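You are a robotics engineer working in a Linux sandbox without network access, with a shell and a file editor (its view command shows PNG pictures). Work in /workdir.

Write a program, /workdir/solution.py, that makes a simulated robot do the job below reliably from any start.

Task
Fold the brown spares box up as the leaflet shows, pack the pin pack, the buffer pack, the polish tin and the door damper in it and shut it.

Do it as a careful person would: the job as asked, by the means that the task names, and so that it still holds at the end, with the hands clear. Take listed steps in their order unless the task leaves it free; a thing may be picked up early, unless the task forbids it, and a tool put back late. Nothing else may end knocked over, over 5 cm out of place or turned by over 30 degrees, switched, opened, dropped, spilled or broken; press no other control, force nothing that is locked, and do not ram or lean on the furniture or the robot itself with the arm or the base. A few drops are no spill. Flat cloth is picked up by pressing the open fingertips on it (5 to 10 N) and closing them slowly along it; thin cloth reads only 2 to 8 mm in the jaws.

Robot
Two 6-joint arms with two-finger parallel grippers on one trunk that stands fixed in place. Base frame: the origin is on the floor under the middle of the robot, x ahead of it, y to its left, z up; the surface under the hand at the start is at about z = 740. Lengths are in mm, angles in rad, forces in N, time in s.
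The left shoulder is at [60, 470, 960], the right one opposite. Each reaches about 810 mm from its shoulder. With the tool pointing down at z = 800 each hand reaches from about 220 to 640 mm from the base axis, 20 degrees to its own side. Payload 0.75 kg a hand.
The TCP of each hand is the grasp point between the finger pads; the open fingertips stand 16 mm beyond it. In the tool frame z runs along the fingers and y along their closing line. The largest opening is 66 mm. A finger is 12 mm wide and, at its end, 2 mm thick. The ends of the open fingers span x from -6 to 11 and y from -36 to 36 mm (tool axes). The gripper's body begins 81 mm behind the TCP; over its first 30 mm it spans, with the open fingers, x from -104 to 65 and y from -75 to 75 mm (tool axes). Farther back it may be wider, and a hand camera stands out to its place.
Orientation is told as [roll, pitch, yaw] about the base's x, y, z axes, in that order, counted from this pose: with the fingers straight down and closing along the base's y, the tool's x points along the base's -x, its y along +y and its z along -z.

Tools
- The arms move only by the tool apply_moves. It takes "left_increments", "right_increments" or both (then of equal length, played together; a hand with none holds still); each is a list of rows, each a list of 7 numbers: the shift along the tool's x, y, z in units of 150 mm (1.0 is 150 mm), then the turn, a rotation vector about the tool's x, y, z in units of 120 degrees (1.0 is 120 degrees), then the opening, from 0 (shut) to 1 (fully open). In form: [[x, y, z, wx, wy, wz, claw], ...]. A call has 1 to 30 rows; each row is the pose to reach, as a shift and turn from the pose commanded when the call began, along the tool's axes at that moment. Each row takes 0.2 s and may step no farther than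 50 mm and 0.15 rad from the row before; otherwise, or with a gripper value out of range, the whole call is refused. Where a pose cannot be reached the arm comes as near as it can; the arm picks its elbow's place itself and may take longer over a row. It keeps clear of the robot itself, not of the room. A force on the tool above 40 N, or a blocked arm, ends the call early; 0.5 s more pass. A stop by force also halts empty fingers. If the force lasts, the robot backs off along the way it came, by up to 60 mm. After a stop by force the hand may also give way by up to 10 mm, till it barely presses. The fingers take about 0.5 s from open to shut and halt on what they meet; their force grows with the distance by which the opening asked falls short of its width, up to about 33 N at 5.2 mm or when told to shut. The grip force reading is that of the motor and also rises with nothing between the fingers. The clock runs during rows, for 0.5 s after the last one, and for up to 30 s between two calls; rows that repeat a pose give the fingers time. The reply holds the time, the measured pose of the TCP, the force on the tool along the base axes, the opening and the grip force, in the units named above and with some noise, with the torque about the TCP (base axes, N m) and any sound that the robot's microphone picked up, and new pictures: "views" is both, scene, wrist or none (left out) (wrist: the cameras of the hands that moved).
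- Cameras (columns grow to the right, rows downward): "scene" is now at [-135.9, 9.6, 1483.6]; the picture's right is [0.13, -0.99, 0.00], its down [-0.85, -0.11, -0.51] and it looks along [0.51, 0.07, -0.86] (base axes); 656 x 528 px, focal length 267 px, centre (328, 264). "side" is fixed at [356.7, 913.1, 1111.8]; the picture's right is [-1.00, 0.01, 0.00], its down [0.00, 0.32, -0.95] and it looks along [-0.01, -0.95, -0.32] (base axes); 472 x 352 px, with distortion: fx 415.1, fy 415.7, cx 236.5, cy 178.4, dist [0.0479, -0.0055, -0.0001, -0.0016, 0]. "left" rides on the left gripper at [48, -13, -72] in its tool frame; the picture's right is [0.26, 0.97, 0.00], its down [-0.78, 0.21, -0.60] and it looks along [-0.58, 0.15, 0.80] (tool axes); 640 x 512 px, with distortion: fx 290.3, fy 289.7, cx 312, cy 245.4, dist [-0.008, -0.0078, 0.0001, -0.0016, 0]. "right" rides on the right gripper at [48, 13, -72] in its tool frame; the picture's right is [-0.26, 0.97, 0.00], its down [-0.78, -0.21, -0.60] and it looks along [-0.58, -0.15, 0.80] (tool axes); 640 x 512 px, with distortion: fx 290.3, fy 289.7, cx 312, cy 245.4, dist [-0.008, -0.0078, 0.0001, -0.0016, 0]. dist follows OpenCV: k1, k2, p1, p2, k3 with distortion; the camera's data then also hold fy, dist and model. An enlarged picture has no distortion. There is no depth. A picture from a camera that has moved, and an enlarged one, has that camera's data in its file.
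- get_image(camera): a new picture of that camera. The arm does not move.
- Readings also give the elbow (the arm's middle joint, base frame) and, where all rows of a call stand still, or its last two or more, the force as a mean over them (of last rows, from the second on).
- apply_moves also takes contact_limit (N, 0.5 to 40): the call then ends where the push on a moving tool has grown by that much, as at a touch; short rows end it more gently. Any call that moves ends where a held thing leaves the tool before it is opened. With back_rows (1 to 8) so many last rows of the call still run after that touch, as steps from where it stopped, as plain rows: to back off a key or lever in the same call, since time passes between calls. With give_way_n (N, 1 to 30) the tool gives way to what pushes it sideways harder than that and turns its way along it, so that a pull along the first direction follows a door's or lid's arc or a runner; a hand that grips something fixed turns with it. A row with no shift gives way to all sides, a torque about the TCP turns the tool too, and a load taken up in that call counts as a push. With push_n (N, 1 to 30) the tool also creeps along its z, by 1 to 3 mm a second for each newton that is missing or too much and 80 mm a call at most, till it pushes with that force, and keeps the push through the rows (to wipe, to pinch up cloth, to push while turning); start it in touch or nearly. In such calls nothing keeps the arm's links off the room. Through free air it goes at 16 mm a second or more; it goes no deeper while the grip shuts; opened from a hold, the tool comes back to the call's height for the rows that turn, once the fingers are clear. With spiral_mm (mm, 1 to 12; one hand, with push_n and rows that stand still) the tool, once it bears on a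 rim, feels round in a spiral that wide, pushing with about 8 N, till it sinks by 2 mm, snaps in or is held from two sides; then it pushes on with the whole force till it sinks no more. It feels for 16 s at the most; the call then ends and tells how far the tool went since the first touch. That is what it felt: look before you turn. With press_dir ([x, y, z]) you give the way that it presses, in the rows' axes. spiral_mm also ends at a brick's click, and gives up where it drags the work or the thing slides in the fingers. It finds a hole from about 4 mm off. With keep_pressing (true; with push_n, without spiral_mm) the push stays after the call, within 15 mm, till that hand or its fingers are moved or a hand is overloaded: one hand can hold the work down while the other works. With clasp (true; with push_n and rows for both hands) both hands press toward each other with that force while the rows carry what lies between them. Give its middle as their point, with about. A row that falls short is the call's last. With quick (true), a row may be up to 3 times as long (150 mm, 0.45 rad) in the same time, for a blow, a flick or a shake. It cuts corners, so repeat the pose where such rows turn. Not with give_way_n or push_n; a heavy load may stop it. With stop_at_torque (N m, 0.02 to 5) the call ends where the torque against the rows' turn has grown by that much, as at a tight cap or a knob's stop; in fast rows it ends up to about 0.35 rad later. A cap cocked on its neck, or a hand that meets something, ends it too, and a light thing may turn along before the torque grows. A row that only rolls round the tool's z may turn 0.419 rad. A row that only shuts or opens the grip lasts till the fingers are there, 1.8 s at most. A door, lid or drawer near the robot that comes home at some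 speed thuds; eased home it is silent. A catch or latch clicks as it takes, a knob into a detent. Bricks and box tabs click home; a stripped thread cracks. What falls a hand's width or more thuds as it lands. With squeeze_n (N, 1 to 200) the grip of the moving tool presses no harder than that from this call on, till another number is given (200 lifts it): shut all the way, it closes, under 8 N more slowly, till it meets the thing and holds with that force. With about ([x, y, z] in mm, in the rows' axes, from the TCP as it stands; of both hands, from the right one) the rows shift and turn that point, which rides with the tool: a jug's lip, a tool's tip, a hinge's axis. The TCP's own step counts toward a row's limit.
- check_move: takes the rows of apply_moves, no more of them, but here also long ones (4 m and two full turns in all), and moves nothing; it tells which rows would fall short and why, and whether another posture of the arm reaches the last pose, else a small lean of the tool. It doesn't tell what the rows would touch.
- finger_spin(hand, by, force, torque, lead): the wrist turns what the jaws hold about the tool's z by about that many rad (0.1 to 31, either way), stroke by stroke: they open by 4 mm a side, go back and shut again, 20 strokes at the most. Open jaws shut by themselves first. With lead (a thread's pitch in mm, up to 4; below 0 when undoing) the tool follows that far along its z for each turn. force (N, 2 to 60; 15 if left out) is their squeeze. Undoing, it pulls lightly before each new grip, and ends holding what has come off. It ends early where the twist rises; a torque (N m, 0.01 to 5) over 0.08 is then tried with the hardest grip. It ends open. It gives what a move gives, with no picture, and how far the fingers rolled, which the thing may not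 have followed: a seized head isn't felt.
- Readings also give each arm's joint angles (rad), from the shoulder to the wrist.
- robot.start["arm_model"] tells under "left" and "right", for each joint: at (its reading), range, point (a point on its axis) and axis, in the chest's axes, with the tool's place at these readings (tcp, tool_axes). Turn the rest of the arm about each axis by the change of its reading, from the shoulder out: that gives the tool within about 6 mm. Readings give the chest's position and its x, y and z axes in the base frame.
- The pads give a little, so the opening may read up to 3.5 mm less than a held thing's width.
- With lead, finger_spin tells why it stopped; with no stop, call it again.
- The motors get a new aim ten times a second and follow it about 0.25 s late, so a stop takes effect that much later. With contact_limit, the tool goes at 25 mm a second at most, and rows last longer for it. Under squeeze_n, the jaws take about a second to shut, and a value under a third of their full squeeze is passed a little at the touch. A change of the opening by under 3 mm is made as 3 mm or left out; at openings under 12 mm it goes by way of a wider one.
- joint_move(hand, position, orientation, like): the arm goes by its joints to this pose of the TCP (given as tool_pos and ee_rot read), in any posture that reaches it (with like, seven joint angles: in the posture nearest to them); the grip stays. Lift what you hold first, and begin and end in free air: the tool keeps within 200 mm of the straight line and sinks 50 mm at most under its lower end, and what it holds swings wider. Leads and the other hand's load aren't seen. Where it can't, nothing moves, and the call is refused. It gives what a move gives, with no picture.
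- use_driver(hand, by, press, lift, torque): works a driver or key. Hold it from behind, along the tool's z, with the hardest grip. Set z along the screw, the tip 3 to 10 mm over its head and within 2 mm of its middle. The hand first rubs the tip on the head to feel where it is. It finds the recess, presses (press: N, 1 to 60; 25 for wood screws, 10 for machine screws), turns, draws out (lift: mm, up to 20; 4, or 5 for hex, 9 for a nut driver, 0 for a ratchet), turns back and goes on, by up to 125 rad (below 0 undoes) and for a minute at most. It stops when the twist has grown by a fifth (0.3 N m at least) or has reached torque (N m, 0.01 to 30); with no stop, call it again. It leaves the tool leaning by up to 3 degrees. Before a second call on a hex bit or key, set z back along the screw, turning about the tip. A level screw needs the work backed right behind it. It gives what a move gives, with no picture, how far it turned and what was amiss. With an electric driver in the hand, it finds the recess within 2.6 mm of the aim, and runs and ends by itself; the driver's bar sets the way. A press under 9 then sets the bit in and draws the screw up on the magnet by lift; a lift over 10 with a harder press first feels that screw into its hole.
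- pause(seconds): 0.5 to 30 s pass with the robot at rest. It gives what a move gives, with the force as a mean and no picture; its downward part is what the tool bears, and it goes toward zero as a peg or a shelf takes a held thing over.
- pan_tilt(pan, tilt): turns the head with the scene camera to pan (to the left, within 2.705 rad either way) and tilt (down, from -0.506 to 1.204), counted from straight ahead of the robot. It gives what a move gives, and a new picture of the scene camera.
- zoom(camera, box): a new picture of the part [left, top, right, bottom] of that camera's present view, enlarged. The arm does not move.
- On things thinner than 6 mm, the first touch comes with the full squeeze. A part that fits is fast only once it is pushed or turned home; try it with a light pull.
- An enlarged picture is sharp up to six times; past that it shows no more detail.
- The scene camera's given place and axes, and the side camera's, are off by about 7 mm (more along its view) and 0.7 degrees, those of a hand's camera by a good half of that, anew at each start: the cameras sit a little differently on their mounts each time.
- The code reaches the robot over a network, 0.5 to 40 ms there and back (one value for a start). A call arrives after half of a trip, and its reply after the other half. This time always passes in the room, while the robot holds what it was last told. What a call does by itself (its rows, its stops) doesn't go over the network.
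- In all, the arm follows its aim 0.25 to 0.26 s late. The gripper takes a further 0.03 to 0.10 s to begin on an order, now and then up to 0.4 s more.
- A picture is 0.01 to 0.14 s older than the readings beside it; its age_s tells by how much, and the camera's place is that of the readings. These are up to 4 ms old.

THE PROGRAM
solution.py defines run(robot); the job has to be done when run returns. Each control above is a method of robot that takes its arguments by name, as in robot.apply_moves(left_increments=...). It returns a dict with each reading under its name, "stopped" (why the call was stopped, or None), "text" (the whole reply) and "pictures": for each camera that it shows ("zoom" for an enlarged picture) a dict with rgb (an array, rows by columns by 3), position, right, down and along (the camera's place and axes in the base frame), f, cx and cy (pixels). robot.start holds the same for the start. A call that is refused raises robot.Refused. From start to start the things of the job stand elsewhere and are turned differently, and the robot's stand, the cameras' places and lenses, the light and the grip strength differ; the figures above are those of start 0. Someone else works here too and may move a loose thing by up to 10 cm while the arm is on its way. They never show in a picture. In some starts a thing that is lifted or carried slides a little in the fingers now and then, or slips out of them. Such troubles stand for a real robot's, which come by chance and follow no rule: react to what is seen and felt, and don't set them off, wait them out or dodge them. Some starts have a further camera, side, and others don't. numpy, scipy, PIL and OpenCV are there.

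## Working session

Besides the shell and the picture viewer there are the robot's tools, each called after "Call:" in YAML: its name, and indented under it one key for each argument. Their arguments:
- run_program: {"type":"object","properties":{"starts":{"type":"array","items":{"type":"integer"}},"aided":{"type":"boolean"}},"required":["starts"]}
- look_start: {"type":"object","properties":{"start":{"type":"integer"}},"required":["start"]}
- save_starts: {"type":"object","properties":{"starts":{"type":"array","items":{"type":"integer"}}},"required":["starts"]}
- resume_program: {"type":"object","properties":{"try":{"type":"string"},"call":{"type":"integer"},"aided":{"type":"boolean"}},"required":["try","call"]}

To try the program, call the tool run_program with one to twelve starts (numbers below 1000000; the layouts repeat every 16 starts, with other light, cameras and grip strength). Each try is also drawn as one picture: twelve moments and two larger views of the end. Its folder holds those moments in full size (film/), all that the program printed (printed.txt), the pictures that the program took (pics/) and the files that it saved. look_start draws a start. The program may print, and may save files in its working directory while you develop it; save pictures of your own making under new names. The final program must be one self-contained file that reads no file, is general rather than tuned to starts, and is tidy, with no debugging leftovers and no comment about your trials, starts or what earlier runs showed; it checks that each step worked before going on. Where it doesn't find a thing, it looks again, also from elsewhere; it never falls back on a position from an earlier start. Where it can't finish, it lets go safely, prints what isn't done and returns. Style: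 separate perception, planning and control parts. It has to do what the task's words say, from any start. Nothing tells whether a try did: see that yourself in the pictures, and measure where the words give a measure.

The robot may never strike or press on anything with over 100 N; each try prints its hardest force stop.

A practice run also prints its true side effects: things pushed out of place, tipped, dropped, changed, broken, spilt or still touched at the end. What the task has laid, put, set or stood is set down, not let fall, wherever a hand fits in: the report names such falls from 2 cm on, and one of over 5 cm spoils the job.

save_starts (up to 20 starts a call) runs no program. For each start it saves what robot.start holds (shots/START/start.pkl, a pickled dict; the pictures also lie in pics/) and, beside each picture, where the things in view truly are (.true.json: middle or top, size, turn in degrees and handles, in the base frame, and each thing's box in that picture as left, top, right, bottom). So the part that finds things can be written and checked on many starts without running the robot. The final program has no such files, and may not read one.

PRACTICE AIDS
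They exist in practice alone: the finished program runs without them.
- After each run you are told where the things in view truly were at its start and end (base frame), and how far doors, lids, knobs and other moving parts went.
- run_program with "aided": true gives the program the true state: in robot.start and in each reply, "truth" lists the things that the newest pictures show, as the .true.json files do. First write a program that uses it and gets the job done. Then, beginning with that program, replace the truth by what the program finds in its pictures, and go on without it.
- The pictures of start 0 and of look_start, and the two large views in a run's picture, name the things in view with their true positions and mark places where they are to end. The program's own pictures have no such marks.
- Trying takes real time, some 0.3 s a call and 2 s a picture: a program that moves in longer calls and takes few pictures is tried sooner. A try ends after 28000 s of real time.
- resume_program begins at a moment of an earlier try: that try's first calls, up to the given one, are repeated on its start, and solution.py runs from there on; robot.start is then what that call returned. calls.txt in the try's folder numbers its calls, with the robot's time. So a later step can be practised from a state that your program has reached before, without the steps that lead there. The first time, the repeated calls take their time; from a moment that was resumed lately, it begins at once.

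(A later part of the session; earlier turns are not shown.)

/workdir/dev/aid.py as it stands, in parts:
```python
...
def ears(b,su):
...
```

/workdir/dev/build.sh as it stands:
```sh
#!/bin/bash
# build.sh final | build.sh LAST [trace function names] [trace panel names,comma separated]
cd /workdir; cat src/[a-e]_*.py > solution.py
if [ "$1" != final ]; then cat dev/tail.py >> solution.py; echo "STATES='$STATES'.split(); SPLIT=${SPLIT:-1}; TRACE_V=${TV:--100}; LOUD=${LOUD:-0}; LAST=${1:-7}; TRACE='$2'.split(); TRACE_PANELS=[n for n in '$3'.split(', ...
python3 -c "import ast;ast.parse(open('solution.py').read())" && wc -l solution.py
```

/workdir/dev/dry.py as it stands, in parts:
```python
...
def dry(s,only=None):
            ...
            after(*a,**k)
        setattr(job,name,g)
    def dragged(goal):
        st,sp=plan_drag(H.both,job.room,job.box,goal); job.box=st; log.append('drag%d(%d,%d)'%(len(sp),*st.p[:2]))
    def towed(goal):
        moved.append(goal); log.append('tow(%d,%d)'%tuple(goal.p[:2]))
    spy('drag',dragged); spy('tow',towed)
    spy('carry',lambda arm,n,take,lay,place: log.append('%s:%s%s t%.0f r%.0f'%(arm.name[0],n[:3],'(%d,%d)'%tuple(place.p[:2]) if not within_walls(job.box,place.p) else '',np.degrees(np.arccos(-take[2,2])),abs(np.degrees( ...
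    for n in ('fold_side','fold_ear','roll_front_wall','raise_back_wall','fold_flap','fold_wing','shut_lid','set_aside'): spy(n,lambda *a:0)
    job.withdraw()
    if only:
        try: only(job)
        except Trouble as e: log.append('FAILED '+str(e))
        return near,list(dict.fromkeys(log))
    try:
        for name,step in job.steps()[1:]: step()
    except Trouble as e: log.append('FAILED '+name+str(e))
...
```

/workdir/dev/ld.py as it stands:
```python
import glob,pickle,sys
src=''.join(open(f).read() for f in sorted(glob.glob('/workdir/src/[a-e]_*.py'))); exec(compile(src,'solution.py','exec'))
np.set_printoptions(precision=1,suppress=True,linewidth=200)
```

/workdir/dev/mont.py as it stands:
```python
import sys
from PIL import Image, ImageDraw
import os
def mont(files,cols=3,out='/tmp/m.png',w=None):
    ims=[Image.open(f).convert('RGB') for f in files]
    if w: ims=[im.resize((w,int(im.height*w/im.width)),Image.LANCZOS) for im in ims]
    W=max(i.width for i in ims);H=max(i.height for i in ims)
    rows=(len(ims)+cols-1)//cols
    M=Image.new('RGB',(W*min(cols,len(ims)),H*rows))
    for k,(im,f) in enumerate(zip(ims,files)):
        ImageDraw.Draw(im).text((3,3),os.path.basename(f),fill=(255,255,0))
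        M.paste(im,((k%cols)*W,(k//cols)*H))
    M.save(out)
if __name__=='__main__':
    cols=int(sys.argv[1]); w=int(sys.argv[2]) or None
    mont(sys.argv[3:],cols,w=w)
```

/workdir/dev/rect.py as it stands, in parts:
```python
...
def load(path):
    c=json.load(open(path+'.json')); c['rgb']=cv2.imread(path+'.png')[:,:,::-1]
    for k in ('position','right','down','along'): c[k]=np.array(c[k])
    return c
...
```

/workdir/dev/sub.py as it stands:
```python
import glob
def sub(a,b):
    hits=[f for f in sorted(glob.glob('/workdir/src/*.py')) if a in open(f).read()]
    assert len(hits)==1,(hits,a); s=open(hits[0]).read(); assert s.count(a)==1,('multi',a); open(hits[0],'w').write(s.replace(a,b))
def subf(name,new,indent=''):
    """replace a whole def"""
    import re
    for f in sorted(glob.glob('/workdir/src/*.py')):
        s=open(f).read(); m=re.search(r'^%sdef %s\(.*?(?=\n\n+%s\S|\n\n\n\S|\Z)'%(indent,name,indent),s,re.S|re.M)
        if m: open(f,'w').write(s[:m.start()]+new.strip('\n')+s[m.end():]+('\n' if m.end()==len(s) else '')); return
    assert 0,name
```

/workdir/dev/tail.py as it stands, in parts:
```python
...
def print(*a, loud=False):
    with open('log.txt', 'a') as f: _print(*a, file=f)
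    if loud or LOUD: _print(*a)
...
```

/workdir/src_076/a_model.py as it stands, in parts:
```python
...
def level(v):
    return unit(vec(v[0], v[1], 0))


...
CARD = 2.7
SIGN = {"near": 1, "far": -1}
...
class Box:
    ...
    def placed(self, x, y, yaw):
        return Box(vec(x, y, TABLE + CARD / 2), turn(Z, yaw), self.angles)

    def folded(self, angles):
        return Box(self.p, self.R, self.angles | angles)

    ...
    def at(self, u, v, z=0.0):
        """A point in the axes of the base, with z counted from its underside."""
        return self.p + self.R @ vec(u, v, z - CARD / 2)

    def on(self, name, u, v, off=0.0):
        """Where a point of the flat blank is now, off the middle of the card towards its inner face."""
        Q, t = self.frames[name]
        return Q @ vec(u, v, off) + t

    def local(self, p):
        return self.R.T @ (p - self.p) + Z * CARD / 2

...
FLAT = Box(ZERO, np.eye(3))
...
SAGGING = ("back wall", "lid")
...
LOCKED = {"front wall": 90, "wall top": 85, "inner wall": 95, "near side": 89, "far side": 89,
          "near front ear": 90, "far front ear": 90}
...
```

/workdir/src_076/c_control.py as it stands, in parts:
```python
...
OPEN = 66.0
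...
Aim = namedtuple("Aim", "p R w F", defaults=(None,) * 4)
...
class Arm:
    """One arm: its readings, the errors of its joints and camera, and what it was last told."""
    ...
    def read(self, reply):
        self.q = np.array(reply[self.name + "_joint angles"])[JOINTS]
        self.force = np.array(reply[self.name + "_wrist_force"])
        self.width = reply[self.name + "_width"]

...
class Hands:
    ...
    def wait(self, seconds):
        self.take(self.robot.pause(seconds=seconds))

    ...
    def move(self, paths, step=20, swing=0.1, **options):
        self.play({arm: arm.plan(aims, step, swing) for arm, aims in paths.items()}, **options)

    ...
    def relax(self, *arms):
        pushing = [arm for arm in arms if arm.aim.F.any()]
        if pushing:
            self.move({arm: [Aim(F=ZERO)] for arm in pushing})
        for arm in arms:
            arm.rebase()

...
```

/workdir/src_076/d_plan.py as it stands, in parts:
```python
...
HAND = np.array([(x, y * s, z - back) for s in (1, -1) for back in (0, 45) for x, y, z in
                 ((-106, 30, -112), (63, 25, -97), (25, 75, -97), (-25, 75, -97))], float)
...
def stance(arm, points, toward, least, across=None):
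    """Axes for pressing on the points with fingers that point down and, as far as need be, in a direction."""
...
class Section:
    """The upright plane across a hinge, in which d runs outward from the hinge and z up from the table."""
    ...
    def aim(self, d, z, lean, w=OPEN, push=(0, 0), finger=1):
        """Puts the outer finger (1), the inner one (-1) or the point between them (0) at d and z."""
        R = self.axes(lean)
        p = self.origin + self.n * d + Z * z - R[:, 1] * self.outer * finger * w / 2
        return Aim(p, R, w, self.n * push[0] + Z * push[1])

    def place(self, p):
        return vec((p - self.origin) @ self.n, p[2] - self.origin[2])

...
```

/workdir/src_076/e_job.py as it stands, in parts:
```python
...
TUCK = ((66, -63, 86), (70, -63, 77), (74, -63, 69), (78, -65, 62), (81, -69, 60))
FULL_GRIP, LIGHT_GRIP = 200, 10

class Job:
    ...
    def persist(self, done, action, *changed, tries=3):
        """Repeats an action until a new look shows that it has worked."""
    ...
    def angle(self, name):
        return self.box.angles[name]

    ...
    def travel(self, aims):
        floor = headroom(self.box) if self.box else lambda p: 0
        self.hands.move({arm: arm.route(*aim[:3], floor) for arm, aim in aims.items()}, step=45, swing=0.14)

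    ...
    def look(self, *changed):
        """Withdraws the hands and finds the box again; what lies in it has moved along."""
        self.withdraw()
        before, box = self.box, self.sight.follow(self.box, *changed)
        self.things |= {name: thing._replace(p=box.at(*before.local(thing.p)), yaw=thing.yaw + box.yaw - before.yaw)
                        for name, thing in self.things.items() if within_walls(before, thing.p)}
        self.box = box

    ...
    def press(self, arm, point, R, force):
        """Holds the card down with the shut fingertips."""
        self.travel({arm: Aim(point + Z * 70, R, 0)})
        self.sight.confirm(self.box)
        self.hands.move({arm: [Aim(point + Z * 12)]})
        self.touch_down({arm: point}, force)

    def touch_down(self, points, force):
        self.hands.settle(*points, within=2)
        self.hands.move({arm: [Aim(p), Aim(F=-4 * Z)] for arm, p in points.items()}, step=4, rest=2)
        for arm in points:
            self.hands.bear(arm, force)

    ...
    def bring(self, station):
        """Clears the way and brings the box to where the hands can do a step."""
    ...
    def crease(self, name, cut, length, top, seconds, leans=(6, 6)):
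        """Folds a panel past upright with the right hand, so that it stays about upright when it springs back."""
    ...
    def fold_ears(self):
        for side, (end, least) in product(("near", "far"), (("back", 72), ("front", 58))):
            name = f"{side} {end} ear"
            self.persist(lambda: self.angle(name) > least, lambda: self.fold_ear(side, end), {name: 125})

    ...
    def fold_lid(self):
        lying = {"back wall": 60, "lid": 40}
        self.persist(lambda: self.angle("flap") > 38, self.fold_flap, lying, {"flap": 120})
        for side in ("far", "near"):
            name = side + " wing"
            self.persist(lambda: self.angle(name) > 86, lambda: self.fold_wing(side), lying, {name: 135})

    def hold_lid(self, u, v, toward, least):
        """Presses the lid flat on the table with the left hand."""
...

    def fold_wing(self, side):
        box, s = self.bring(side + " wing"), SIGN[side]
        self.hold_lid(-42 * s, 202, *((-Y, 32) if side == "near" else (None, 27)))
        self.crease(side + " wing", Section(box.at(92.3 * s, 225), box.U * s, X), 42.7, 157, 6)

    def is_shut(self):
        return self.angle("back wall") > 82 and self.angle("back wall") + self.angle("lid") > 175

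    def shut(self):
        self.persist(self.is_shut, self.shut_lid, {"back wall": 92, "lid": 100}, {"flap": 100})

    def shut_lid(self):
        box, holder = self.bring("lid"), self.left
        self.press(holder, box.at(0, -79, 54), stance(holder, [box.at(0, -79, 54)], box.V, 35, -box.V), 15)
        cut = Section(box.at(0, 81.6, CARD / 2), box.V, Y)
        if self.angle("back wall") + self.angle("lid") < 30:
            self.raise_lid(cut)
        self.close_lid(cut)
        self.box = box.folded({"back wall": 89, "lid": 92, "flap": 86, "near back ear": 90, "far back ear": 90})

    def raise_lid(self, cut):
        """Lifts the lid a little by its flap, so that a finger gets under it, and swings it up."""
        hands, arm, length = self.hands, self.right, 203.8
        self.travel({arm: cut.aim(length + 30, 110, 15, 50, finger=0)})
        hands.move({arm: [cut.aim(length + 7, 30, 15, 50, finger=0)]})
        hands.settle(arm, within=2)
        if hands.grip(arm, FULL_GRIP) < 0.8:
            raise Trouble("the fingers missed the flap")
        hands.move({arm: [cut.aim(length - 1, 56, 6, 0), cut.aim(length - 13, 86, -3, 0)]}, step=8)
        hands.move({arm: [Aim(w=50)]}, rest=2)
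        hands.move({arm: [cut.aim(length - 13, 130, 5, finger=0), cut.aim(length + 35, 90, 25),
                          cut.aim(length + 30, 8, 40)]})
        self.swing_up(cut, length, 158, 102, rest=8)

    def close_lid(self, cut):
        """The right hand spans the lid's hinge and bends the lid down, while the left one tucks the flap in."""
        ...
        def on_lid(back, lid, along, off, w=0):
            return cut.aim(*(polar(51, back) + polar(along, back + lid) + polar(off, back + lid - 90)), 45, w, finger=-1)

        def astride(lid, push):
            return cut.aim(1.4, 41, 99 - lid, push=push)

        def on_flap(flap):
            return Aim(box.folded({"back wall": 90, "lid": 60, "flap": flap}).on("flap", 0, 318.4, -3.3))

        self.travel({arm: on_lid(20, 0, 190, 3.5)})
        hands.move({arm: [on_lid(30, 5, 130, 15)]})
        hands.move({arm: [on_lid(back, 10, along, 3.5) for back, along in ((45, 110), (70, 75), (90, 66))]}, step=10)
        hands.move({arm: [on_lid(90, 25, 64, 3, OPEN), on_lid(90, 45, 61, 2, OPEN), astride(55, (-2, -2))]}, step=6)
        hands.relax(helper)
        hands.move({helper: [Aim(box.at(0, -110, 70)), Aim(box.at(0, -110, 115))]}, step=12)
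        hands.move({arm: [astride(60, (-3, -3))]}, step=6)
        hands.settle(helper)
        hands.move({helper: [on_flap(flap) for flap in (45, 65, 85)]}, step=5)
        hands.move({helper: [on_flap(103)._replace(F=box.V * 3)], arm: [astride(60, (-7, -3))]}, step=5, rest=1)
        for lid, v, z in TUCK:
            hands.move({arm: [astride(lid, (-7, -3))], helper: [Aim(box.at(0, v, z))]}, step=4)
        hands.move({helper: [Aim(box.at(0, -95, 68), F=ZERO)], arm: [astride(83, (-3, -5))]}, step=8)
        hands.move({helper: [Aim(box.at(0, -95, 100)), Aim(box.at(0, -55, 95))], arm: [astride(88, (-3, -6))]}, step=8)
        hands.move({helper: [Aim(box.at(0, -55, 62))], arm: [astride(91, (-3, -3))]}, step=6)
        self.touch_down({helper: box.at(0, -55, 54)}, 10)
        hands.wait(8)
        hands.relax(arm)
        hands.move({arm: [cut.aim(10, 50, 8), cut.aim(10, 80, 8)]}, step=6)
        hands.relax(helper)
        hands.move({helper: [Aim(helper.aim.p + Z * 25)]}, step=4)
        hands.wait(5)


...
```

Call:
resume_program:
  try: "076_start8"
  call: 767
  aided: true

```text
start 8: the program ran to its end; ended at 1374 s after 78 calls; force stops 1, the hardest at 42 N; side effects: none; picture: runs/078_start8/film.png
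truly, at the start (base frame, mm): brown spares box middle [430.0, -203.0, 741.0], turned -177.0 degrees; pin pack middle [457.0, 81.0, 750.0], turned 163.0 degrees; brown spares box inside top [430.0, -205.0, 743.0], turned -177.0 degrees; buffer pack middle [469.0, 182.0, 749.0], turned -78.0 degrees; polish tin middle [637.0, -112.0, 749.0], turned 63.0 degrees; door damper middle [536.0, 138.0, 748.0], turned 78.0 degrees; brown spares box back wall middle [436.0, -310.0, 741.0], turned to -0.0 degrees (shut 90.0, open 0.0); brown spares box left back ear middle [558.0, -303.0, 741.0], turned to 0.0 degrees (shut 90.0, open 0.0); brown spares box lid middle [442.0, -412.0, 741.0], turned to 0.0 degrees (shut 90.0, open 0.0); brown spares box right back ear middle [314.0, -316.0, 741.0], turned to 0.0 degrees (shut 90.0, open 0.0); brown spares box left side middle [552.0, -196.0, 741.0], turned to 0.0 degrees (shut 90.0, open 0.0); brown spares box left lid wing middle [553.0, -409.0, 741.0], turned to 0.0 degrees (shut 90.0, open 0.0); brown spares box right side middle [308.0, -210.0, 741.0], turned to 0.0 degrees (shut 90.0, open 0.0); brown spares box right lid wing middle [330.0, -421.0, 741.0], turned to 0.0 degrees (shut 90.0, open 0.0); brown spares box front wall middle [424.0, -96.0, 741.0], turned to -0.0 degrees (shut 90.0, open 0.0); brown spares box lid flap middle [447.0, -509.0, 741.0], turned to 0.0 degrees (shut 90.0, open 0.0)
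truly, at the end (base frame, mm): brown spares box middle [389.0, 35.0, 741.0], turned 179.0 degrees; pin pack middle [427.0, 73.0, 753.0], turned 86.0 degrees; brown spares box inside top [389.0, 33.0, 743.0], turned 179.0 degrees; buffer pack middle [353.0, 61.0, 752.0], turned -91.0 degrees; polish tin middle [431.0, 18.0, 752.0], turned 145.0 degrees; door damper middle [347.0, 8.0, 751.0], turned 167.0 degrees; brown spares box wall top middle [390.0, 114.0, 793.0], turned to 82.9 degrees (shut 90.0, open 0.0); brown spares box lid middle [387.0, -78.0, 849.0], turned to 58.3 degrees (shut 90.0, open 0.0); brown spares box lid flap middle [387.0, -51.0, 937.0], turned to 50.1 degrees (shut 90.0, open 0.0); brown spares box front wall middle [390.0, 117.0, 767.0], turned to 89.5 degrees (shut 90.0, open 0.0); brown spares box inner wall middle [390.0, 110.0, 768.0], turned to 96.2 degrees (shut 90.0, open 0.0); brown spares box right lid wing middle [300.0, -57.0, 850.0], turned to 103.5 degrees (shut 90.0, open 0.0)
truly, parts that move: brown spares box back wall turns from 90 (shut) to 0 (open) degrees: -0 at the start, -0 to 78.2 on the way, 75 at the end; brown spares box left back ear turns from 90 (shut) to 0 (open) degrees: 0 at the start, 0 to 126.3 on the way, 112.2 at the end; brown spares box lid turns from 90 (shut) to 0 (open) degrees: 0 at the start, 0 to 97.1 on the way, 58.3 at the end; brown spares box right back ear turns from 90 (shut) to 0 (open) degrees: 0 at the start, 0 to 127.6 on the way, 112.5 at the end; brown spares box left side turns from 90 (shut) to 0 (open) degrees: 0 at the start, 0 to 90.5 on the way, 88.8 at the end; brown spares box left lid wing turns from 90 (shut) to 0 (open) degrees: 0 at the start, 0 to 172 on the way, 147.6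 at the end; brown spares box right side turns from 90 (shut) to 0 (open) degrees: 0 at the start, 0 to 90 on the way, 89.9 at the end; brown spares box right lid wing turns from 90 (shut) to 0 (open) degrees: 0 at the start, 0 to 172 on the way, 103.5 at the end
   #839 TROUBLE stopped in row 1 (left hand): the force on the tool passed its limit at 42 N (the readings @ shut_lid:1981 close_lid:2026 touch_down:1407 settle:952
FAILED 7 stopped in row 1 (left hand): the force on the tool passed its limit at 42 N (the readings are from after the stop); the commanded pose is now the measured one
```

```bash
cd /workdir; cut -c1-170 runs/078_start8/log.txt | head -50
```

```text
STEP 7 shut the lid call 767 t 1270
   mark 768
   #768 tow (444,124,179)->(385,45)
  #790 raise_lid:1988 li 4 nbe 93 nwg 101 fwg 97 fl 52 | r(0 292 32) F(2 1 0) w50 | 384 44 180
  #794 raise_lid:1992 li 10 nbe 93 nwg 101 fwg 97 fl 69 | r(0 272 87) F(2 2 0) w2 | 384 42 180
  #796 raise_lid:1993 li 7 nbe 93 nwg 101 fwg 97 fl 52 | r(0 272 87) F(0 0 0) w50 | 384 42 180
  #798 raise_lid:1994 li 7 nbe 93 nwg 101 fwg 97 fl 52 | r(-1 290 31) F(0 0 1) w66 | 384 42 180
  #800 swing_up:1889 BW 17 li 39 nwg 101 fwg 97 fl 52 | r(1 165 133) F(0 1 -5) w66 | 384 42 180 T2
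  #802 swing_up:1892 li 72 fbe 114 nwg 101 fwg 98 fl 52 | r(0 20 166) F(4 7 0) w66 | 384 42 180
  #804 swing_up:1894 li 35 nbe 94 fbe 93 fwg 97 fl 52 | r(0 294 187) F(-1 -1 -1) w66 | 384 42 180
  #807 close_lid:2012 BW 13 li 35 nwg 101 fwg 97 fl 52 | r(0 241 88) F(2 1 2) w0 | 384 42 180
  #809 close_lid:2013 BW 53 li 66 nbe 94 fbe 97 nwg 101 fwg 97 fl 52 | r(0 75 116) F(3 5 1) w0 | 384 42 180
  #811 close_lid:2014 BW 78 li 66 nbe 126 fbe 125 nwg 137 fwg 137 fl 52 | r(-5 52 89) F(5 9 20) w64 | 386 43 181
  #814 close_lid:2016 BW 73 li 89 nbe 102 fbe 101 nwg 165 fwg 166 fl 52 | l(0 -110 114) F(0 0 -2) w0 | 386 43 181
  #816 close_lid:2017 BW 71 li 94 nbe 98 fbe 97 nwg 170 fwg 170 fl 52 | r(-5 51 77) F(1 2 12) w64 | 386 43 181
  #818 close_lid:2019 BW 71 li 97 nbe 97 fbe 96 nwg 172 fwg 172 fl 52 | l(0 -73 103) F(2 -2 2) w0 | 386 43 181
  #820 close_lid:2020 BW 71 li 96 nbe 98 fbe 97 nwg 172 fwg 172 fl 52 | l(0 -61 99) F(2 -2 1) w0 r(-5 50 76) F(-1 3 12) w64 | 386 43 181
  #822 close_lid:2022 BW 71 li 96 nbe 98 fbe 98 nwg 172 fwg 172 fl 52 | r(-4 47 74) F(0 4 12) w65 l(0 -59 87) F(0 0 2) w0 | 386 43 181
  #824 close_lid:2022 BW 71 li 96 nbe 98 fbe 98 nwg 172 fwg 172 fl 52 | r(-5 46 72) F(0 5 12) w65 l(1 -59 78) F(-1 0 1) w0 | 386 43 181
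  #826 close_lid:2022 BW 71 li 97 nbe 98 fbe 98 nwg 172 fwg 172 fl 53 | r(-4 45 69) F(0 4 11) w65 l(0 -59 75) F(2 -6 8) w0 | 386 43 181
  #828 close_lid:2022 BW 71 li 97 nbe 98 fbe 98 nwg 172 fwg 172 fl 53 | r(-5 44 67) F(0 6 13) w65 l(0 -59 75) F(6 -7 18) w0 | 386 42 181
  #830 close_lid:2022 BW 71 li 97 nbe 98 fbe 98 nwg 172 fwg 172 fl 52 | r(-4 43 65) F(0 6 13) w65 l(0 -58 74) F(4 -3 21) w0 | 386 42 181
  #832 close_lid:2023 BW 70 li 97 nbe 96 fbe 96 nwg 172 fwg 172 fl 52 | l(0 -95 68) F(-3 2 -1) w0 r(-4 44 65) F(1 4 15) w65 | 386 42 181
  #834 close_lid:2024 BW 70 li 97 nbe 97 fbe 97 nwg 172 fwg 172 fl 52 | l(0 -55 94) F(2 -2 1) w0 r(-5 44 61) F(0 4 16) w65 | 386 42 181
  #836 close_lid:2025 BW 75 li 96 nbe 105 fbe 104 nwg 172 fwg 172 fl 47 | l(-2 -53 74) F(4 -11 18) w0 r(-4 43 59) F(0 3 13) w65 | 387 39 180
   #839 stopped in row 1 (left hand): the force on the tool passed its limit at 42 N (the readings are from after the stop); the commanded pose is now the measured one
   #839 TROUBLE stopped in row 1 (left hand): the force on the tool passed its limit at 42 N (the readings @ shut_lid:1981 close_lid:2026 touch_down:1407 settle:952
   #844 see (388,34,179) err(0,0,0) BW 37 li 59 fl 52 nbe 93 nwg 101/104 fbe 94 fwg 100
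FAILED 7 stopped in row 1 (left hand): the force on the tool passed its limit at 42 N (the readings are from after the stop); the commanded pose is now the measured one
```

```bash
cd /workdir; cd runs/076_start8/pics; ls *_zoom.png | sort -n | awk -F_ '$1>=630 && $1<=780' | tr '\n' ' '; python3 ../../../dev/mont.py 3 430 $(ls *_zoom.png | sort -n | awk -F_ '$1>=630 && $1<=780' | tail -12 | sed -n '1p;2p;4p;5p;10p;11p')
```

```text
638_zoom.png 639_zoom.png 640_zoom.png 642_zoom.png 678_zoom.png 681_zoom.png 718_zoom.png 721_zoom.png 742_zoom.png 745_zoom.png 757_zoom.png 758_zoom.png 759_zoom.png 762_zoom.png 773_zoom.png 778_zoom.png 
```

View /tmp/m.png

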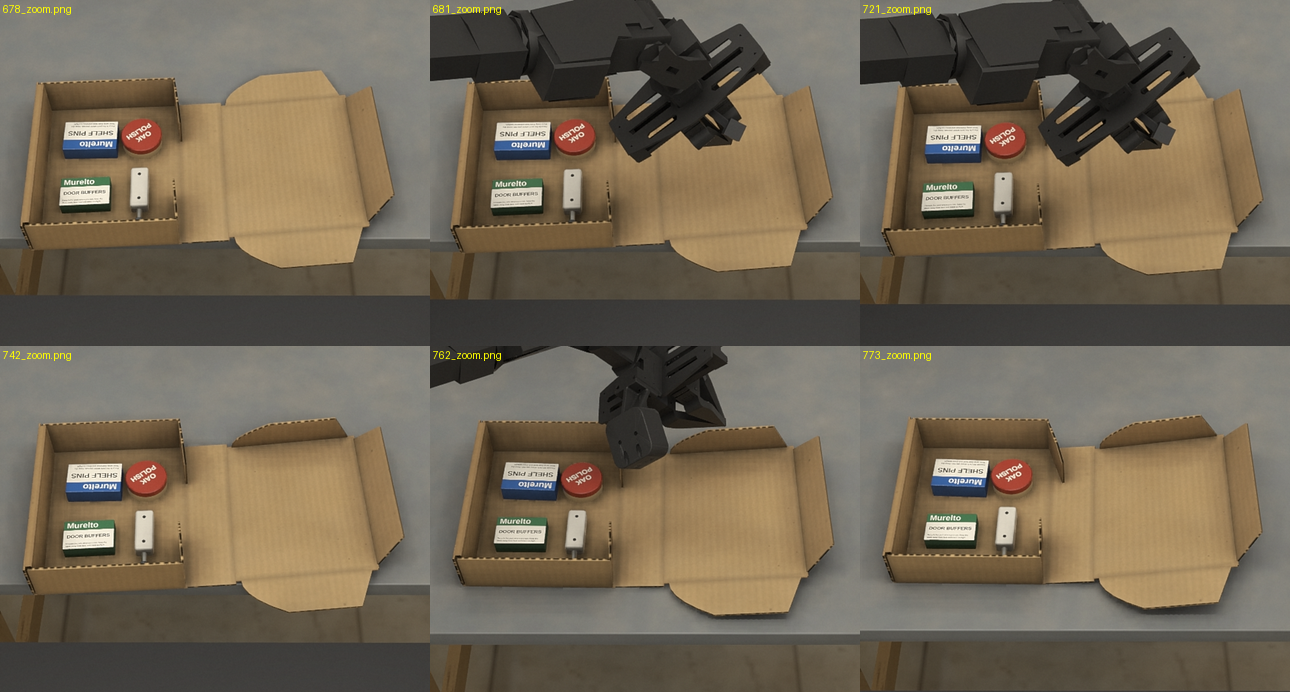

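```bash
cd /workdir; cat > /tmp/t3.py <<'E'
exec(open('/workdir/dev/ld.py').read())
start=pickle.load(open('/workdir/shots/8/start.pkl','rb')); arm=Arm(start,'left')
def show(x,u,v,toward,least,y=125):
    box=FLAT.placed(x,y,180).folded(LOCKED); point=box.at(u,v,1.5); start=box.at(u,v,25)
    tw=level(point-arm.shoulder) if toward is None else toward
    try: R=stance(arm,[point,start+Z*30],tw,least,-np.sign(u)*tw)
    except Trouble: return print(x,u,v,'no')
    H=np.array([box.local(p) for p in point+HAND@R.T]); low=H[np.argsort(H[:,2])[:3]]
    print(x,(u,v),'tilt %.0f head %.0f'%(np.degrees(np.arccos(-R[2,2])),np.degrees(np.arctan2(R[1,2],R[0,2]))),*[np.int32(p) for p in low])
for x in (385,400,444,460): show(x,-42,202,-Y,32)
for x in (444,460):
    for u,v in ((-42,225),(-20,215),(-20,230),(-5,230)): show(x,u,v,-Y,32)
print('far wing/flap')
for x in (335,385,400): show(x,42,202,None,27); show(x,45,200,None,27)
E
python3 /tmp/t3.py
```

```text
385 (-42, 202) tilt 32 head -90 [-67  86  44] [-17  86  44] [-105  129   70]
400 (-42, 202) tilt 32 head -90 [-67  86  44] [-17  86  44] [-105  129   70]
444 (-42, 202) tilt 38 head -75 [-10  84  29] [-59  84  39] [ 76 111  51]
460 (-42, 202) tilt 38 head -62 [-4 86 30] [ 83 115  38] [-51  86  47]
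444 (-42, 225) tilt 43 head -64 [ -7 106  20] [ 82 132  26] [-53 106  39]
444 (-20, 215) tilt 41 head -83 [ 7 94 23] [-42  94  28] [ 92 119  55]
444 (-20, 230) tilt 43 head -76 [  9 109  18] [-39 109  29] [ 97 133  40]
444 (-5, 230) tilt 42 head -83 [ 22 109  21] [-27 109  26] [107 133  53]
460 -42 225 no
460 (-20, 215) tilt 42 head -75 [ 9 95 20] [-38  95  31] [ 97 119  42]
460 (-20, 230) tilt 43 head -65 [ 14 111  20] [104 137  26] [-31 111  38]
460 (-5, 230) tilt 43 head -76 [ 24 109  18] [-24 109  29] [112 133  40]
far wing/flap
335 (42, 202) tilt 27 head -67 [62 90 53] [108 109  53] [125 165  76]
335 (45, 200) tilt 27 head -67 [65 88 53] [111 107  53] [128 163  76]
385 (42, 202) tilt 27 head -63 [70 92 53] [115 115  53] [128 172  76]
385 (45, 200) tilt 27 head -63 [73 89 53] [117 112  53] [131 169  76]
400 (42, 202) tilt 27 head -61 [73 92 53] [116 116  53] [129 173  76]
400 (45, 200) tilt 27 head -62 [75 90 53] [119 114  53] [131 171  76]
```

```bash
cd /workdir; grep -h "truth" runs/07[16]_start*/log.txt | grep -o "[nf]be [0-9]*" | sort | uniq -c | tr '\n' ';'; echo; for f in runs/076_start*/log.txt; do sed -n '/STEP 3/,/STEP 4/p' $f | grep see | tail -1 | grep -o "[nf]be [0-9/]*" | tr '\n' ' '; done; echo
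PYTHONPATH=dev python3 - <<'E'
from sub import *
sub('(("back", 72), ("front", 58))','(("back", 82), ("front", 58))')
subf('fold_wing','''    def fold_wing(self, side):
        box, s = self.bring(side + " wing"), SIGN[side]
        if side == "near":
            # The farther the hand reaches, the more it tilts and the more room it needs behind the ears.
            beyond = max(0, box.p[0] - 400)
            self.hold_lid(0.4 * beyond - 42, 206 + beyond / 6, -Y, 32)
        else:
            self.hold_lid(42, 202, None, 27)
        self.crease(side + " wing", Section(box.at(92.3 * s, 225), box.U * s, X), 42.7, 157, 6)
''','    ')
subf('is_shut','''    def lid_angle(self):
        return self.angle("back wall") + self.angle("lid")

    def is_shut(self):
        return self.angle("back wall") > 82 and self.lid_angle() > 175
''','    ')
subf('shut','''    def shut(self):
        self.persist(self.is_shut, self.shut_lid, *LID_HINGES)

    def hold_front(self):
        """Presses the front wall down with the left hand; tells the section across the back wall's hinge."""
        box = self.bring("lid")
        point = box.at(0, -79, 54)
        self.press(self.left, point, stance(self.left, [point], box.V, 35, -box.V), 15)
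        return Section(box.at(0, 81.6, CARD / 2), box.V, Y)
''','    ')
subf('shut_lid','''    def shut_lid(self):
        """Starts from a lid that lies flat, with the ears, the flap and the wings folded as they should be."""
        self.persist(lambda: self.lid_angle() < 30, self.flatten_lid, *LID_HINGES)
        self.look(*({f"{side} {part}": 135} for side, part in product(SIGN, ("back ear", "wing"))))
        self.fold_ears()
        self.fold_lid()
        cut = self.hold_front()
        self.raise_lid(cut)
        self.close_lid(cut)
        self.box = self.box.folded({"back wall": 89, "lid": 92, "flap": 86, "near back ear": 90, "far back ear": 90})

    def flatten_lid(self):
        """Draws a lid that has sprung up back by its flap; bent as it is, its wings would catch on the ears."""
        hands, arm, cut, box = self.hands, self.right, self.hold_front(), self.box
        d, z = cut.place(box.on("flap", 0, 328))
        self.travel({arm: cut.aim(d - 22, z + 25, 27, 0)})
        hands.move({arm: [cut.aim(d - 22, z - 25, 27, 0)]})
        way = [box.folded({name: self.angle(name) * share for name in SAGGING}).on("lid", 0, 268)
               for share in np.linspace(1, 0.05, 8)]
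        hands.move({arm: [cut.aim(*cut.place(p), lean, 0) for p, lean in zip(way, np.linspace(27, 5, 8))]}, step=12)
        self.touch_down({arm: box.at(0, 268, CARD / 2)}, 8)
        hands.wait(6)
''','    ')
sub('''FULL_GRIP, LIGHT_GRIP = 200, 10''','''LID_HINGES = {"back wall": 92, "lid": 100}, {"flap": 100}
FULL_GRIP, LIGHT_GRIP = 200, 10''')
E
grep -n "^SIGN" src/*.py; for s in 0 8; do timeout 500 python3 dev/dry.py -q $s 2>&1 | cut -c1-250 & done; wait
cat > /tmp/t4.py <<'E'
import sys; sys.argv=['x']; exec(open('/workdir/dev/dry.py').read().split("if __name__")[0])
for x in (340,400):
  for bw,li in ((33,61),(50,60),(20,20),(70,85)):
    def only(job):
        job.box=job.box.placed(x,45,180).folded(LOCKED).folded({'back wall':bw,'lid':li,'flap':52,'near wing':100,'far wing':100}); job.bring=lambda s:job.box; job.flatten_lid()
    print(x,bw,li,dry(0,only))
E
python3 /tmp/t4.py
```

```text
      2 fbe 90;     13 fbe 91;      6 fbe 92;      8 fbe 93;      4 nbe 90;      7 nbe 91;      6 nbe 92;     10 nbe 93;      2 nbe 94;
nbe 93 fbe 91 nbe 93 fbe 91 nbe 94 fbe 93 nbe 93 fbe 92 nbe 92 fbe 91 nbe 90 fbe 91 nbe 93 fbe 94 nbe 92 fbe 93 
src/a_model.py:100:SIGN = {"near": 1, "far": -1}
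0 [351]  | withdraw=9@park:1384 sidefar=-29@crease:1707 sidenear=-21@crease:1707 flap=0@crease:1707 wingfar=-14@crease:1715 wingnear=-18@crease:1715
8 [394]  | withdraw=2@park:1384 sidefar=-28@crease:1707 sidenear=-21@crease:1715 flap=0@crease:1707 wingfar=-14@crease:1715 wingnear=-20@crease:1715
340 33 61 ({'withdraw': (np.float64(189.48243556424643), 'park:1385'), 'flatten_lid:2006': (np.float64(140.3237802098182), 'flatten_lid:2006'), 'flatten_lid:2007': (np.float64(125.39165508623311), 'flatten_lid:2007'), 'flatten_lid:2010': (np.float64(128.81463255538358), 'flatten_lid:2010')}, [])
340 50 60 ({'withdraw': (np.float64(189.48243556424643), 'park:1385'), 'flatten_lid:2006': (np.float64(88.17545511103185), 'flatten_lid:2006'), 'flatten_lid:2007': (np.float64(68.02582617736027), 'flatten_lid:2007'), 'flatten_lid:2010': (np.float64(73.49162705594384), 'flatten_lid:2010')}, [])
340 20 20 ({'withdraw': (np.float64(189.48243556424643), 'park:1385'), 'flatten_lid:2006': (np.float64(289.22502753258595), 'flatten_lid:2006'), 'flatten_lid:2007': (np.float64(282.2222637218934), 'flatten_lid:2007'), 'flatten_lid:2010': (np.float64(284.24578489210137), 'flatten_lid:2010')}, [])
340 70 85 ({'withdraw': (np.float64(189.48243556424643), 'park:1385'), 'flatten_lid:2006': (np.float64(-38.24783165987238), 'flatten_lid:2006'), 'flatten_lid:2007': (np.float64(-46.672515941870856), 'flatten_lid:2007'), 'flatten_lid:2010': (np.float64(-44.64943938887869), 'flatten_lid:2010')}, [])
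400 33 61 ({'withdraw': (np.float64(189.48243556424643), 'park:1385'), 'flatten_lid:2006': (np.float64(140.66576136095352), 'flatten_lid:2006'), 'flatten_lid:2007': (np.float64(125.06397777048184), 'flatten_lid:2007'), 'flatten_lid:2010': (np.float64(129.44374241709997), 'flatten_lid:2010')}, [])
400 50 60 ({'withdraw': (np.float64(189.48243556424643), 'park:1385'), 'flatten_lid:2006': (np.float64(88.65737215644816), 'flatten_lid:2006'), 'flatten_lid:2007': (np.float64(67.68719384987904), 'flatten_lid:2007'), 'flatten_lid:2010': (np.float64(74.65917742672701), 'flatten_lid:2010')}, [])
400 20 20 ({'withdraw': (np.float64(189.48243556424643), 'park:1385'), 'flatten_lid:2006': (np.float64(289.30587019871047), 'flatten_lid:2006'), 'flatten_lid:2007': (np.float64(281.90316667634175), 'flatten_lid:2007'), 'flatten_lid:2010': (np.float64(284.12289454352856), 'flatten_lid:2010')}, [])
400 70 85 ({'withdraw': (np.float64(189.48243556424643), 'park:1385')}, ["FAILED a pose is out of the right arm's reach"])
```

```bash
cd /workdir; PYTHONPATH=dev python3 - <<'E'
from sub import *
sub('''        self.persist(self.is_shut, self.shut_lid, *LID_HINGES)
''','''        self.persist(self.is_shut, lambda: self.press_lid() if self.lid_angle() > 140 else self.shut_lid(),
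                     *LID_HINGES, tries=4)

    def press_lid(self):
        """Presses a lid home whose flap has gone in part of the way."""
        point = self.box.at(0, -55, 54)
        self.press(self.left, point, stance(self.left, [point], self.box.V, 35, -self.box.V), 10)
        self.let_go_of_lid()

    def let_go_of_lid(self):
        """Keeps the lid down till its creases have set; then gives it time to show whether it stays."""
        hands = self.hands
        hands.wait(8)
        hands.relax(self.left)
        hands.move({self.left: [Aim(self.left.aim.p + Z * 25)]}, step=4)
        hands.wait(5)
''')
sub('''        hands.wait(8)
        hands.relax(arm)
        hands.move({arm: [cut.aim(10, 50, 8), cut.aim(10, 80, 8)]}, step=6)
        hands.relax(helper)
        hands.move({helper: [Aim(helper.aim.p + Z * 25)]}, step=4)
        hands.wait(5)
''','''        hands.wait(8)
        hands.relax(arm)
        hands.move({arm: [cut.aim(10, 50, 8), cut.aim(10, 80, 8)]}, step=6)
        self.let_go_of_lid()
''')
sub('''        """Keeps the lid down till its creases have set; then gives it time to show whether it stays."""
        hands = self.hands
        hands.wait(8)
''','''        """Eases the left hand off the lid, and gives the lid time to show whether it stays shut."""
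        hands = self.hands
''')
sub('''-self.box.V), 10)
        self.let_go_of_lid()''','''-self.box.V), 10)
        self.hands.wait(8)
        self.let_go_of_lid()''')
E
grep -n "^821 " runs/076_start8/calls.txt; ls state | grep "^8_1[34]"; LOUD=1 dev/build.sh 7
```

```text
821:821 1368.9 s pause
8_1368.9.pkl
8_1447.7.pkl
2221 solution.py
```

Call:
resume_program:
  try: "076_start8"
  call: 821
  aided: true

```text
start 8: the program ran to its end; ended at 1899 s after 265 calls; force stops 5, the hardest at 44 N; side effects: none; picture: runs/079_start8/film.png
truly, at the start (base frame, mm): brown spares box middle [430.0, -203.0, 741.0], turned -177.0 degrees; pin pack middle [457.0, 81.0, 750.0], turned 163.0 degrees; brown spares box inside top [430.0, -205.0, 743.0], turned -177.0 degrees; buffer pack middle [469.0, 182.0, 749.0], turned -78.0 degrees; polish tin middle [637.0, -112.0, 749.0], turned 63.0 degrees; door damper middle [536.0, 138.0, 748.0], turned 78.0 degrees; brown spares box back wall middle [436.0, -310.0, 741.0], turned to -0.0 degrees (shut 90.0, open 0.0); brown spares box left back ear middle [558.0, -303.0, 741.0], turned to 0.0 degrees (shut 90.0, open 0.0); brown spares box lid middle [442.0, -412.0, 741.0], turned to 0.0 degrees (shut 90.0, open 0.0); brown spares box right back ear middle [314.0, -316.0, 741.0], turned to 0.0 degrees (shut 90.0, open 0.0); brown spares box left side middle [552.0, -196.0, 741.0], turned to 0.0 degrees (shut 90.0, open 0.0); brown spares box left lid wing middle [553.0, -409.0, 741.0], turned to 0.0 degrees (shut 90.0, open 0.0); brown spares box right side middle [308.0, -210.0, 741.0], turned to 0.0 degrees (shut 90.0, open 0.0); brown spares box right lid wing middle [330.0, -421.0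, 741.0], turned to 0.0 degrees (shut 90.0, open 0.0); brown spares box front wall middle [424.0, -96.0, 741.0], turned to -0.0 degrees (shut 90.0, open 0.0); brown spares box lid flap middle [447.0, -509.0, 741.0], turned to 0.0 degrees (shut 90.0, open 0.0)
truly, at the end (base frame, mm): brown spares box middle [400.0, 40.0, 741.0], turned 176.0 degrees; pin pack middle [440.0, 78.0, 753.0], turned 86.0 degrees; brown spares box inside top [400.0, 38.0, 743.0], turned 176.0 degrees; buffer pack middle [365.0, 70.0, 752.0], turned -94.0 degrees; polish tin middle [441.0, 22.0, 752.0], turned 142.0 degrees; door damper middle [356.0, 16.0, 751.0], turned 166.0 degrees; brown spares box lid flap middle [392.0, -67.0, 937.0], turned to 44.1 degrees (shut 90.0, open 0.0); brown spares box wall top middle [405.0, 118.0, 793.0], turned to 83.0 degrees (shut 90.0, open 0.0); brown spares box lid middle [391.0, -83.0, 846.0], turned to 57.5 degrees (shut 90.0, open 0.0); brown spares box front wall middle [405.0, 121.0, 767.0], turned to 89.5 degrees (shut 90.0, open 0.0); brown spares box inner wall middle [405.0, 114.0, 768.0], turned to 96.2 degrees (shut 90.0, open 0.0); brown spares box right lid wing middle [305.0, -58.0, 849.0], turned to 103.6 degrees (shut 90.0, open 0.0)
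truly, parts that move: brown spares box back wall turns from 90 (shut) to 0 (open) degrees: -0 at the start, -0 to 77.1 on the way, 69 at the end; brown spares box left back ear turns from 90 (shut) to 0 (open) degrees: 0 at the start, 0 to 140.4 on the way, 119.5 at the end; brown spares box lid turns from 90 (shut) to 0 (open) degrees: 0 at the start, 0 to 104.8 on the way, 57.5 at the end; brown spares box right back ear turns from 90 (shut) to 0 (open) degrees: 0 at the start, 0 to 141 on the way, 119.7 at the end; brown spares box left side turns from 90 (shut) to 0 (open) degrees: 0 at the start, 0 to 91.5 on the way, 91.5 at the end; brown spares box left lid wing turns from 90 (shut) to 0 (open) degrees: 0 at the start, 0 to 172 on the way, 145.3 at the end; brown spares box right side turns from 90 (shut) to 0 (open) degrees: 0 at the start, 0 to 91.5 on the way, 91.5 at the end; brown spares box right lid wing turns from 90 (shut) to 0 (open) degrees: 0 at the start, 0 to 172 on the way, 103.6 at the end
104 fbe 94 fwg 100/104
   #841 see (389,33,178) err(0,0,-0) li 3/6 fl 49 nbe 94 nwg 105 fbe 93 fwg 104
   #877 stopped in row 1 (left hand): the force on the tool passed its limit at 40 N (the readings are from after the stop); the commanded pose is now the measured one
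   #877 TROUBLE stopped in row 1 (left hand): the force on the tool passed its limit at 40 N (the readings @ shut_lid:2014 close_lid:2071 touch_down:1408 settle:952
   #882 see (393,24,177) err(0,0,-0) BW 35 li 59 fl 51 nbe 94 nwg 105 fbe 93 fwg 104
   mark 883
   #883 tow (393,24,177)->(385,45)
   #913 see (386,44,180) err(0,0,-0) li 3/6 fl 48 nbe 94 nwg 105 fbe 93 fwg 104
   #915 see (386,44,180) err(0,0,-0) li 3/6 fl 48 nbe 94 nwg 104 fbe 93 fwg 104
   #958 stopped in row 1 (left hand): the force on the tool passed its limit at 40 N (the readings are from after the stop); the commanded pose is now the measured one
   #958 TROUBLE stopped in row 1 (left hand): the force on the tool passed its limit at 40 N (the readings @ shut_lid:2014 close_lid:2071 touch_down:1408 settle:952
   #963 see (391,47,180) err(0,0,-0) BW 32 li 60 fl 40 nbe 94 nwg 104 fbe 93 fwg 104
   mark 964
   #980 see (391,46,180) err(0,0,-0) li 7 fl 40 nbe 94 nwg 104 fbe 93 fwg 104
   #982 see (391,47,180) err(0,0,-0) li 7 fl 40 nbe 94 nwg 104 fbe 93 fwg 105
   #1019 stopped in row 1 (left hand): the force on the tool passed its limit at 40 N (the readings are from after the stop); the commanded pose is now the measured one
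   #1019 TROUBLE stopped in row 1 (left hand): the force on the tool passed its limit at 40 N (the readings @ shut_lid:2014 close_lid:2071 touch_down:1408 settle:952
   #1024 see (396,40,178) err(0,0,-0) BW 35 li 57 fl 43 nbe 94 nwg 104 fbe 93 fwg 105
   mark 1025
   #1041 see (396,40,178) err(0,0,-0) li 2/5 fl 41 nbe 94 nwg 104 fbe 93 fwg 105
   #1043 see (396,40,178) err(0,0,-0) li 2/5 fl 41 nbe 93 nwg 106 fbe 93 fwg 104
   #1080 stopped in row 1 (left hand): the force on the tool passed its limit at 40 N (the readings are from after the stop); the commanded pose is now the measured one
   #1080 TROUBLE stopped in row 1 (left hand): the force on the tool passed its limit at 40 N (the readings @ shut_lid:2014 close_lid:2071 touch_down:1408 settle:952
   #1085 see (399,39,176) err(0,0,-0) BW 32 li 59 fl 43 nbe 93 nwg 106 fbe 93 fwg 104
FAILED 7 stopped in row 1 (left hand): the force on the tool passed its limit at 40 N (the readings are from after the stop); the commanded pose is now the measured one
```

```bash
cd /workdir; PYTHONPATH=dev python3 - <<'E'
from sub import *
sub('''        hands.move({arm: [on_lid(back, 10, along, 3.5) for back, along in ((45, 110), (70, 75), (90, 66))]}, step=10)
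        hands.move({arm: [on_lid(90, 25, 64, 3, OPEN), on_lid(90, 45, 61, 2, OPEN), astride(55, (-2, -2))]}, step=6)
''','''        # The back wall must be upright before the lid bends, or the wings catch on the ears.
        hands.move({arm: [on_lid(*aim, 3.5) for aim in ((45, 10, 110), (68, 10, 75), (74, 10, 30), (78, 0, -6))]},
                   step=10)
        hands.move({arm: [on_lid(92, 0, -7, 2)]}, step=4)
        hands.wait(6)
        hands.move({arm: [on_lid(90, 12, 15, 3.5), on_lid(90, 30, 42, 3, 30)]}, step=6)
        hands.move({arm: [on_lid(90, 45, 61, 2, OPEN), astride(55, (-2, -2))]}, step=6)
''')
E
SPLIT=1 TV=110 HOOK='JOB.persist = lambda done, action, *c, **k: Job.persist(JOB, done, action, *c, tries=1)' dev/build.sh 7 "swing_up close_lid" "back wall,lid,near back ear,far back ear,near wing,flap"
```

```text
2226 solution.py
```

Call:
resume_program:
  try: "076_start8"
  call: 821
  aided: true

```text
start 8: the program ran to its end; ended at 1529 s after 125 calls; force stops 1, the hardest at 45 N; side effects: none; picture: runs/080_start8/film.png
truly, at the start (base frame, mm): brown spares box middle [430.0, -203.0, 741.0], turned -177.0 degrees; pin pack middle [457.0, 81.0, 750.0], turned 163.0 degrees; brown spares box inside top [430.0, -205.0, 743.0], turned -177.0 degrees; buffer pack middle [469.0, 182.0, 749.0], turned -78.0 degrees; polish tin middle [637.0, -112.0, 749.0], turned 63.0 degrees; door damper middle [536.0, 138.0, 748.0], turned 78.0 degrees; brown spares box back wall middle [436.0, -310.0, 741.0], turned to -0.0 degrees (shut 90.0, open 0.0); brown spares box left back ear middle [558.0, -303.0, 741.0], turned to 0.0 degrees (shut 90.0, open 0.0); brown spares box lid middle [442.0, -412.0, 741.0], turned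 to 0.0 degrees (shut 90.0, open 0.0); brown spares box right back ear middle [314.0, -316.0, 741.0], turned to 0.0 degrees (shut 90.0, open 0.0); brown spares box left side middle [552.0, -196.0, 741.0], turned to 0.0 degrees (shut 90.0, open 0.0); brown spares box left lid wing middle [553.0, -409.0, 741.0], turned to 0.0 degrees (shut 90.0, open 0.0); brown spares box right side middle [308.0, -210.0, 741.0], turned to 0.0 degrees (shut 90.0, open 0.0); brown spares box right lid wing middle [330.0, -421.0, 741.0], turned to 0.0 degrees (shut 90.0, open 0.0); brown spares box front wall middle [424.0, -96.0, 741.0], turned to -0.0 degrees (shut 90.0, open 0.0); brown spares box lid flap middle [447.0, -509.0, 741.0], turned to 0.0 degrees (shut 90.0, open 0.0)
truly, at the end (base frame, mm): brown spares box middle [399.0, 35.0, 742.0], turned 177.0 degrees; brown spares box lid flap middle [403.0, 103.0, 813.0], turned to 89.8 degrees (shut 90.0, open 0.0); brown spares box wall top middle [403.0, 114.0, 792.0], turned to 94.9 degrees (shut 90.0, open 0.0); brown spares box front wall middle [403.0, 117.0, 767.0], turned to 89.5 degrees (shut 90.0, open 0.0); brown spares box inner wall middle [403.0, 110.0, 767.0], turned to 84.9 degrees (shut 90.0, open 0.0)
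truly, parts that move: brown spares box back wall turns from 90 (shut) to 0 (open) degrees: -0 at the start, -0 to 91.1 on the way, 86.1 at the end; brown spares box left back ear turns from 90 (shut) to 0 (open) degrees: 0 at the start, 0 to 93 on the way, 92.8 at the end; brown spares box lid turns from 90 (shut) to 0 (open) degrees: 0 at the start, 0 to 78.6 on the way, 78.4 at the end; brown spares box right back ear turns from 90 (shut) to 0 (open) degrees: 0 at the start, 0 to 139 on the way, 89.5 at the end; brown spares box left side turns from 90 (shut) to 0 (open) degrees: 0 at the start, 0 to 91.5 on the way, 91.3 at the end; brown spares box left lid wing turns from 90 (shut) to 0 (open) degrees: 0 at the start, 0 to 133.8 on the way, 103.2 at the end; brown spares box right side turns from 90 (shut) to 0 (open) degrees: 0 at the start, 0 to 91.5 on the way, 91.5 at the end; brown spares box right lid wing turns from 90 (shut) to 0 (open) degrees: 0 at the start, 0 to 133.8 on the way, 103.2 at the end
   #940 TROUBLE stopped in row 6 (left hand): the force on the tool passed its limit at 45 N (the readings @ shut_lid:2014 close_lid:2075
FAILED 7 stopped in row 6 (left hand): the force on the tool passed its limit at 45 N (the readings are from after the stop); the commanded pose is now the measured one
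```

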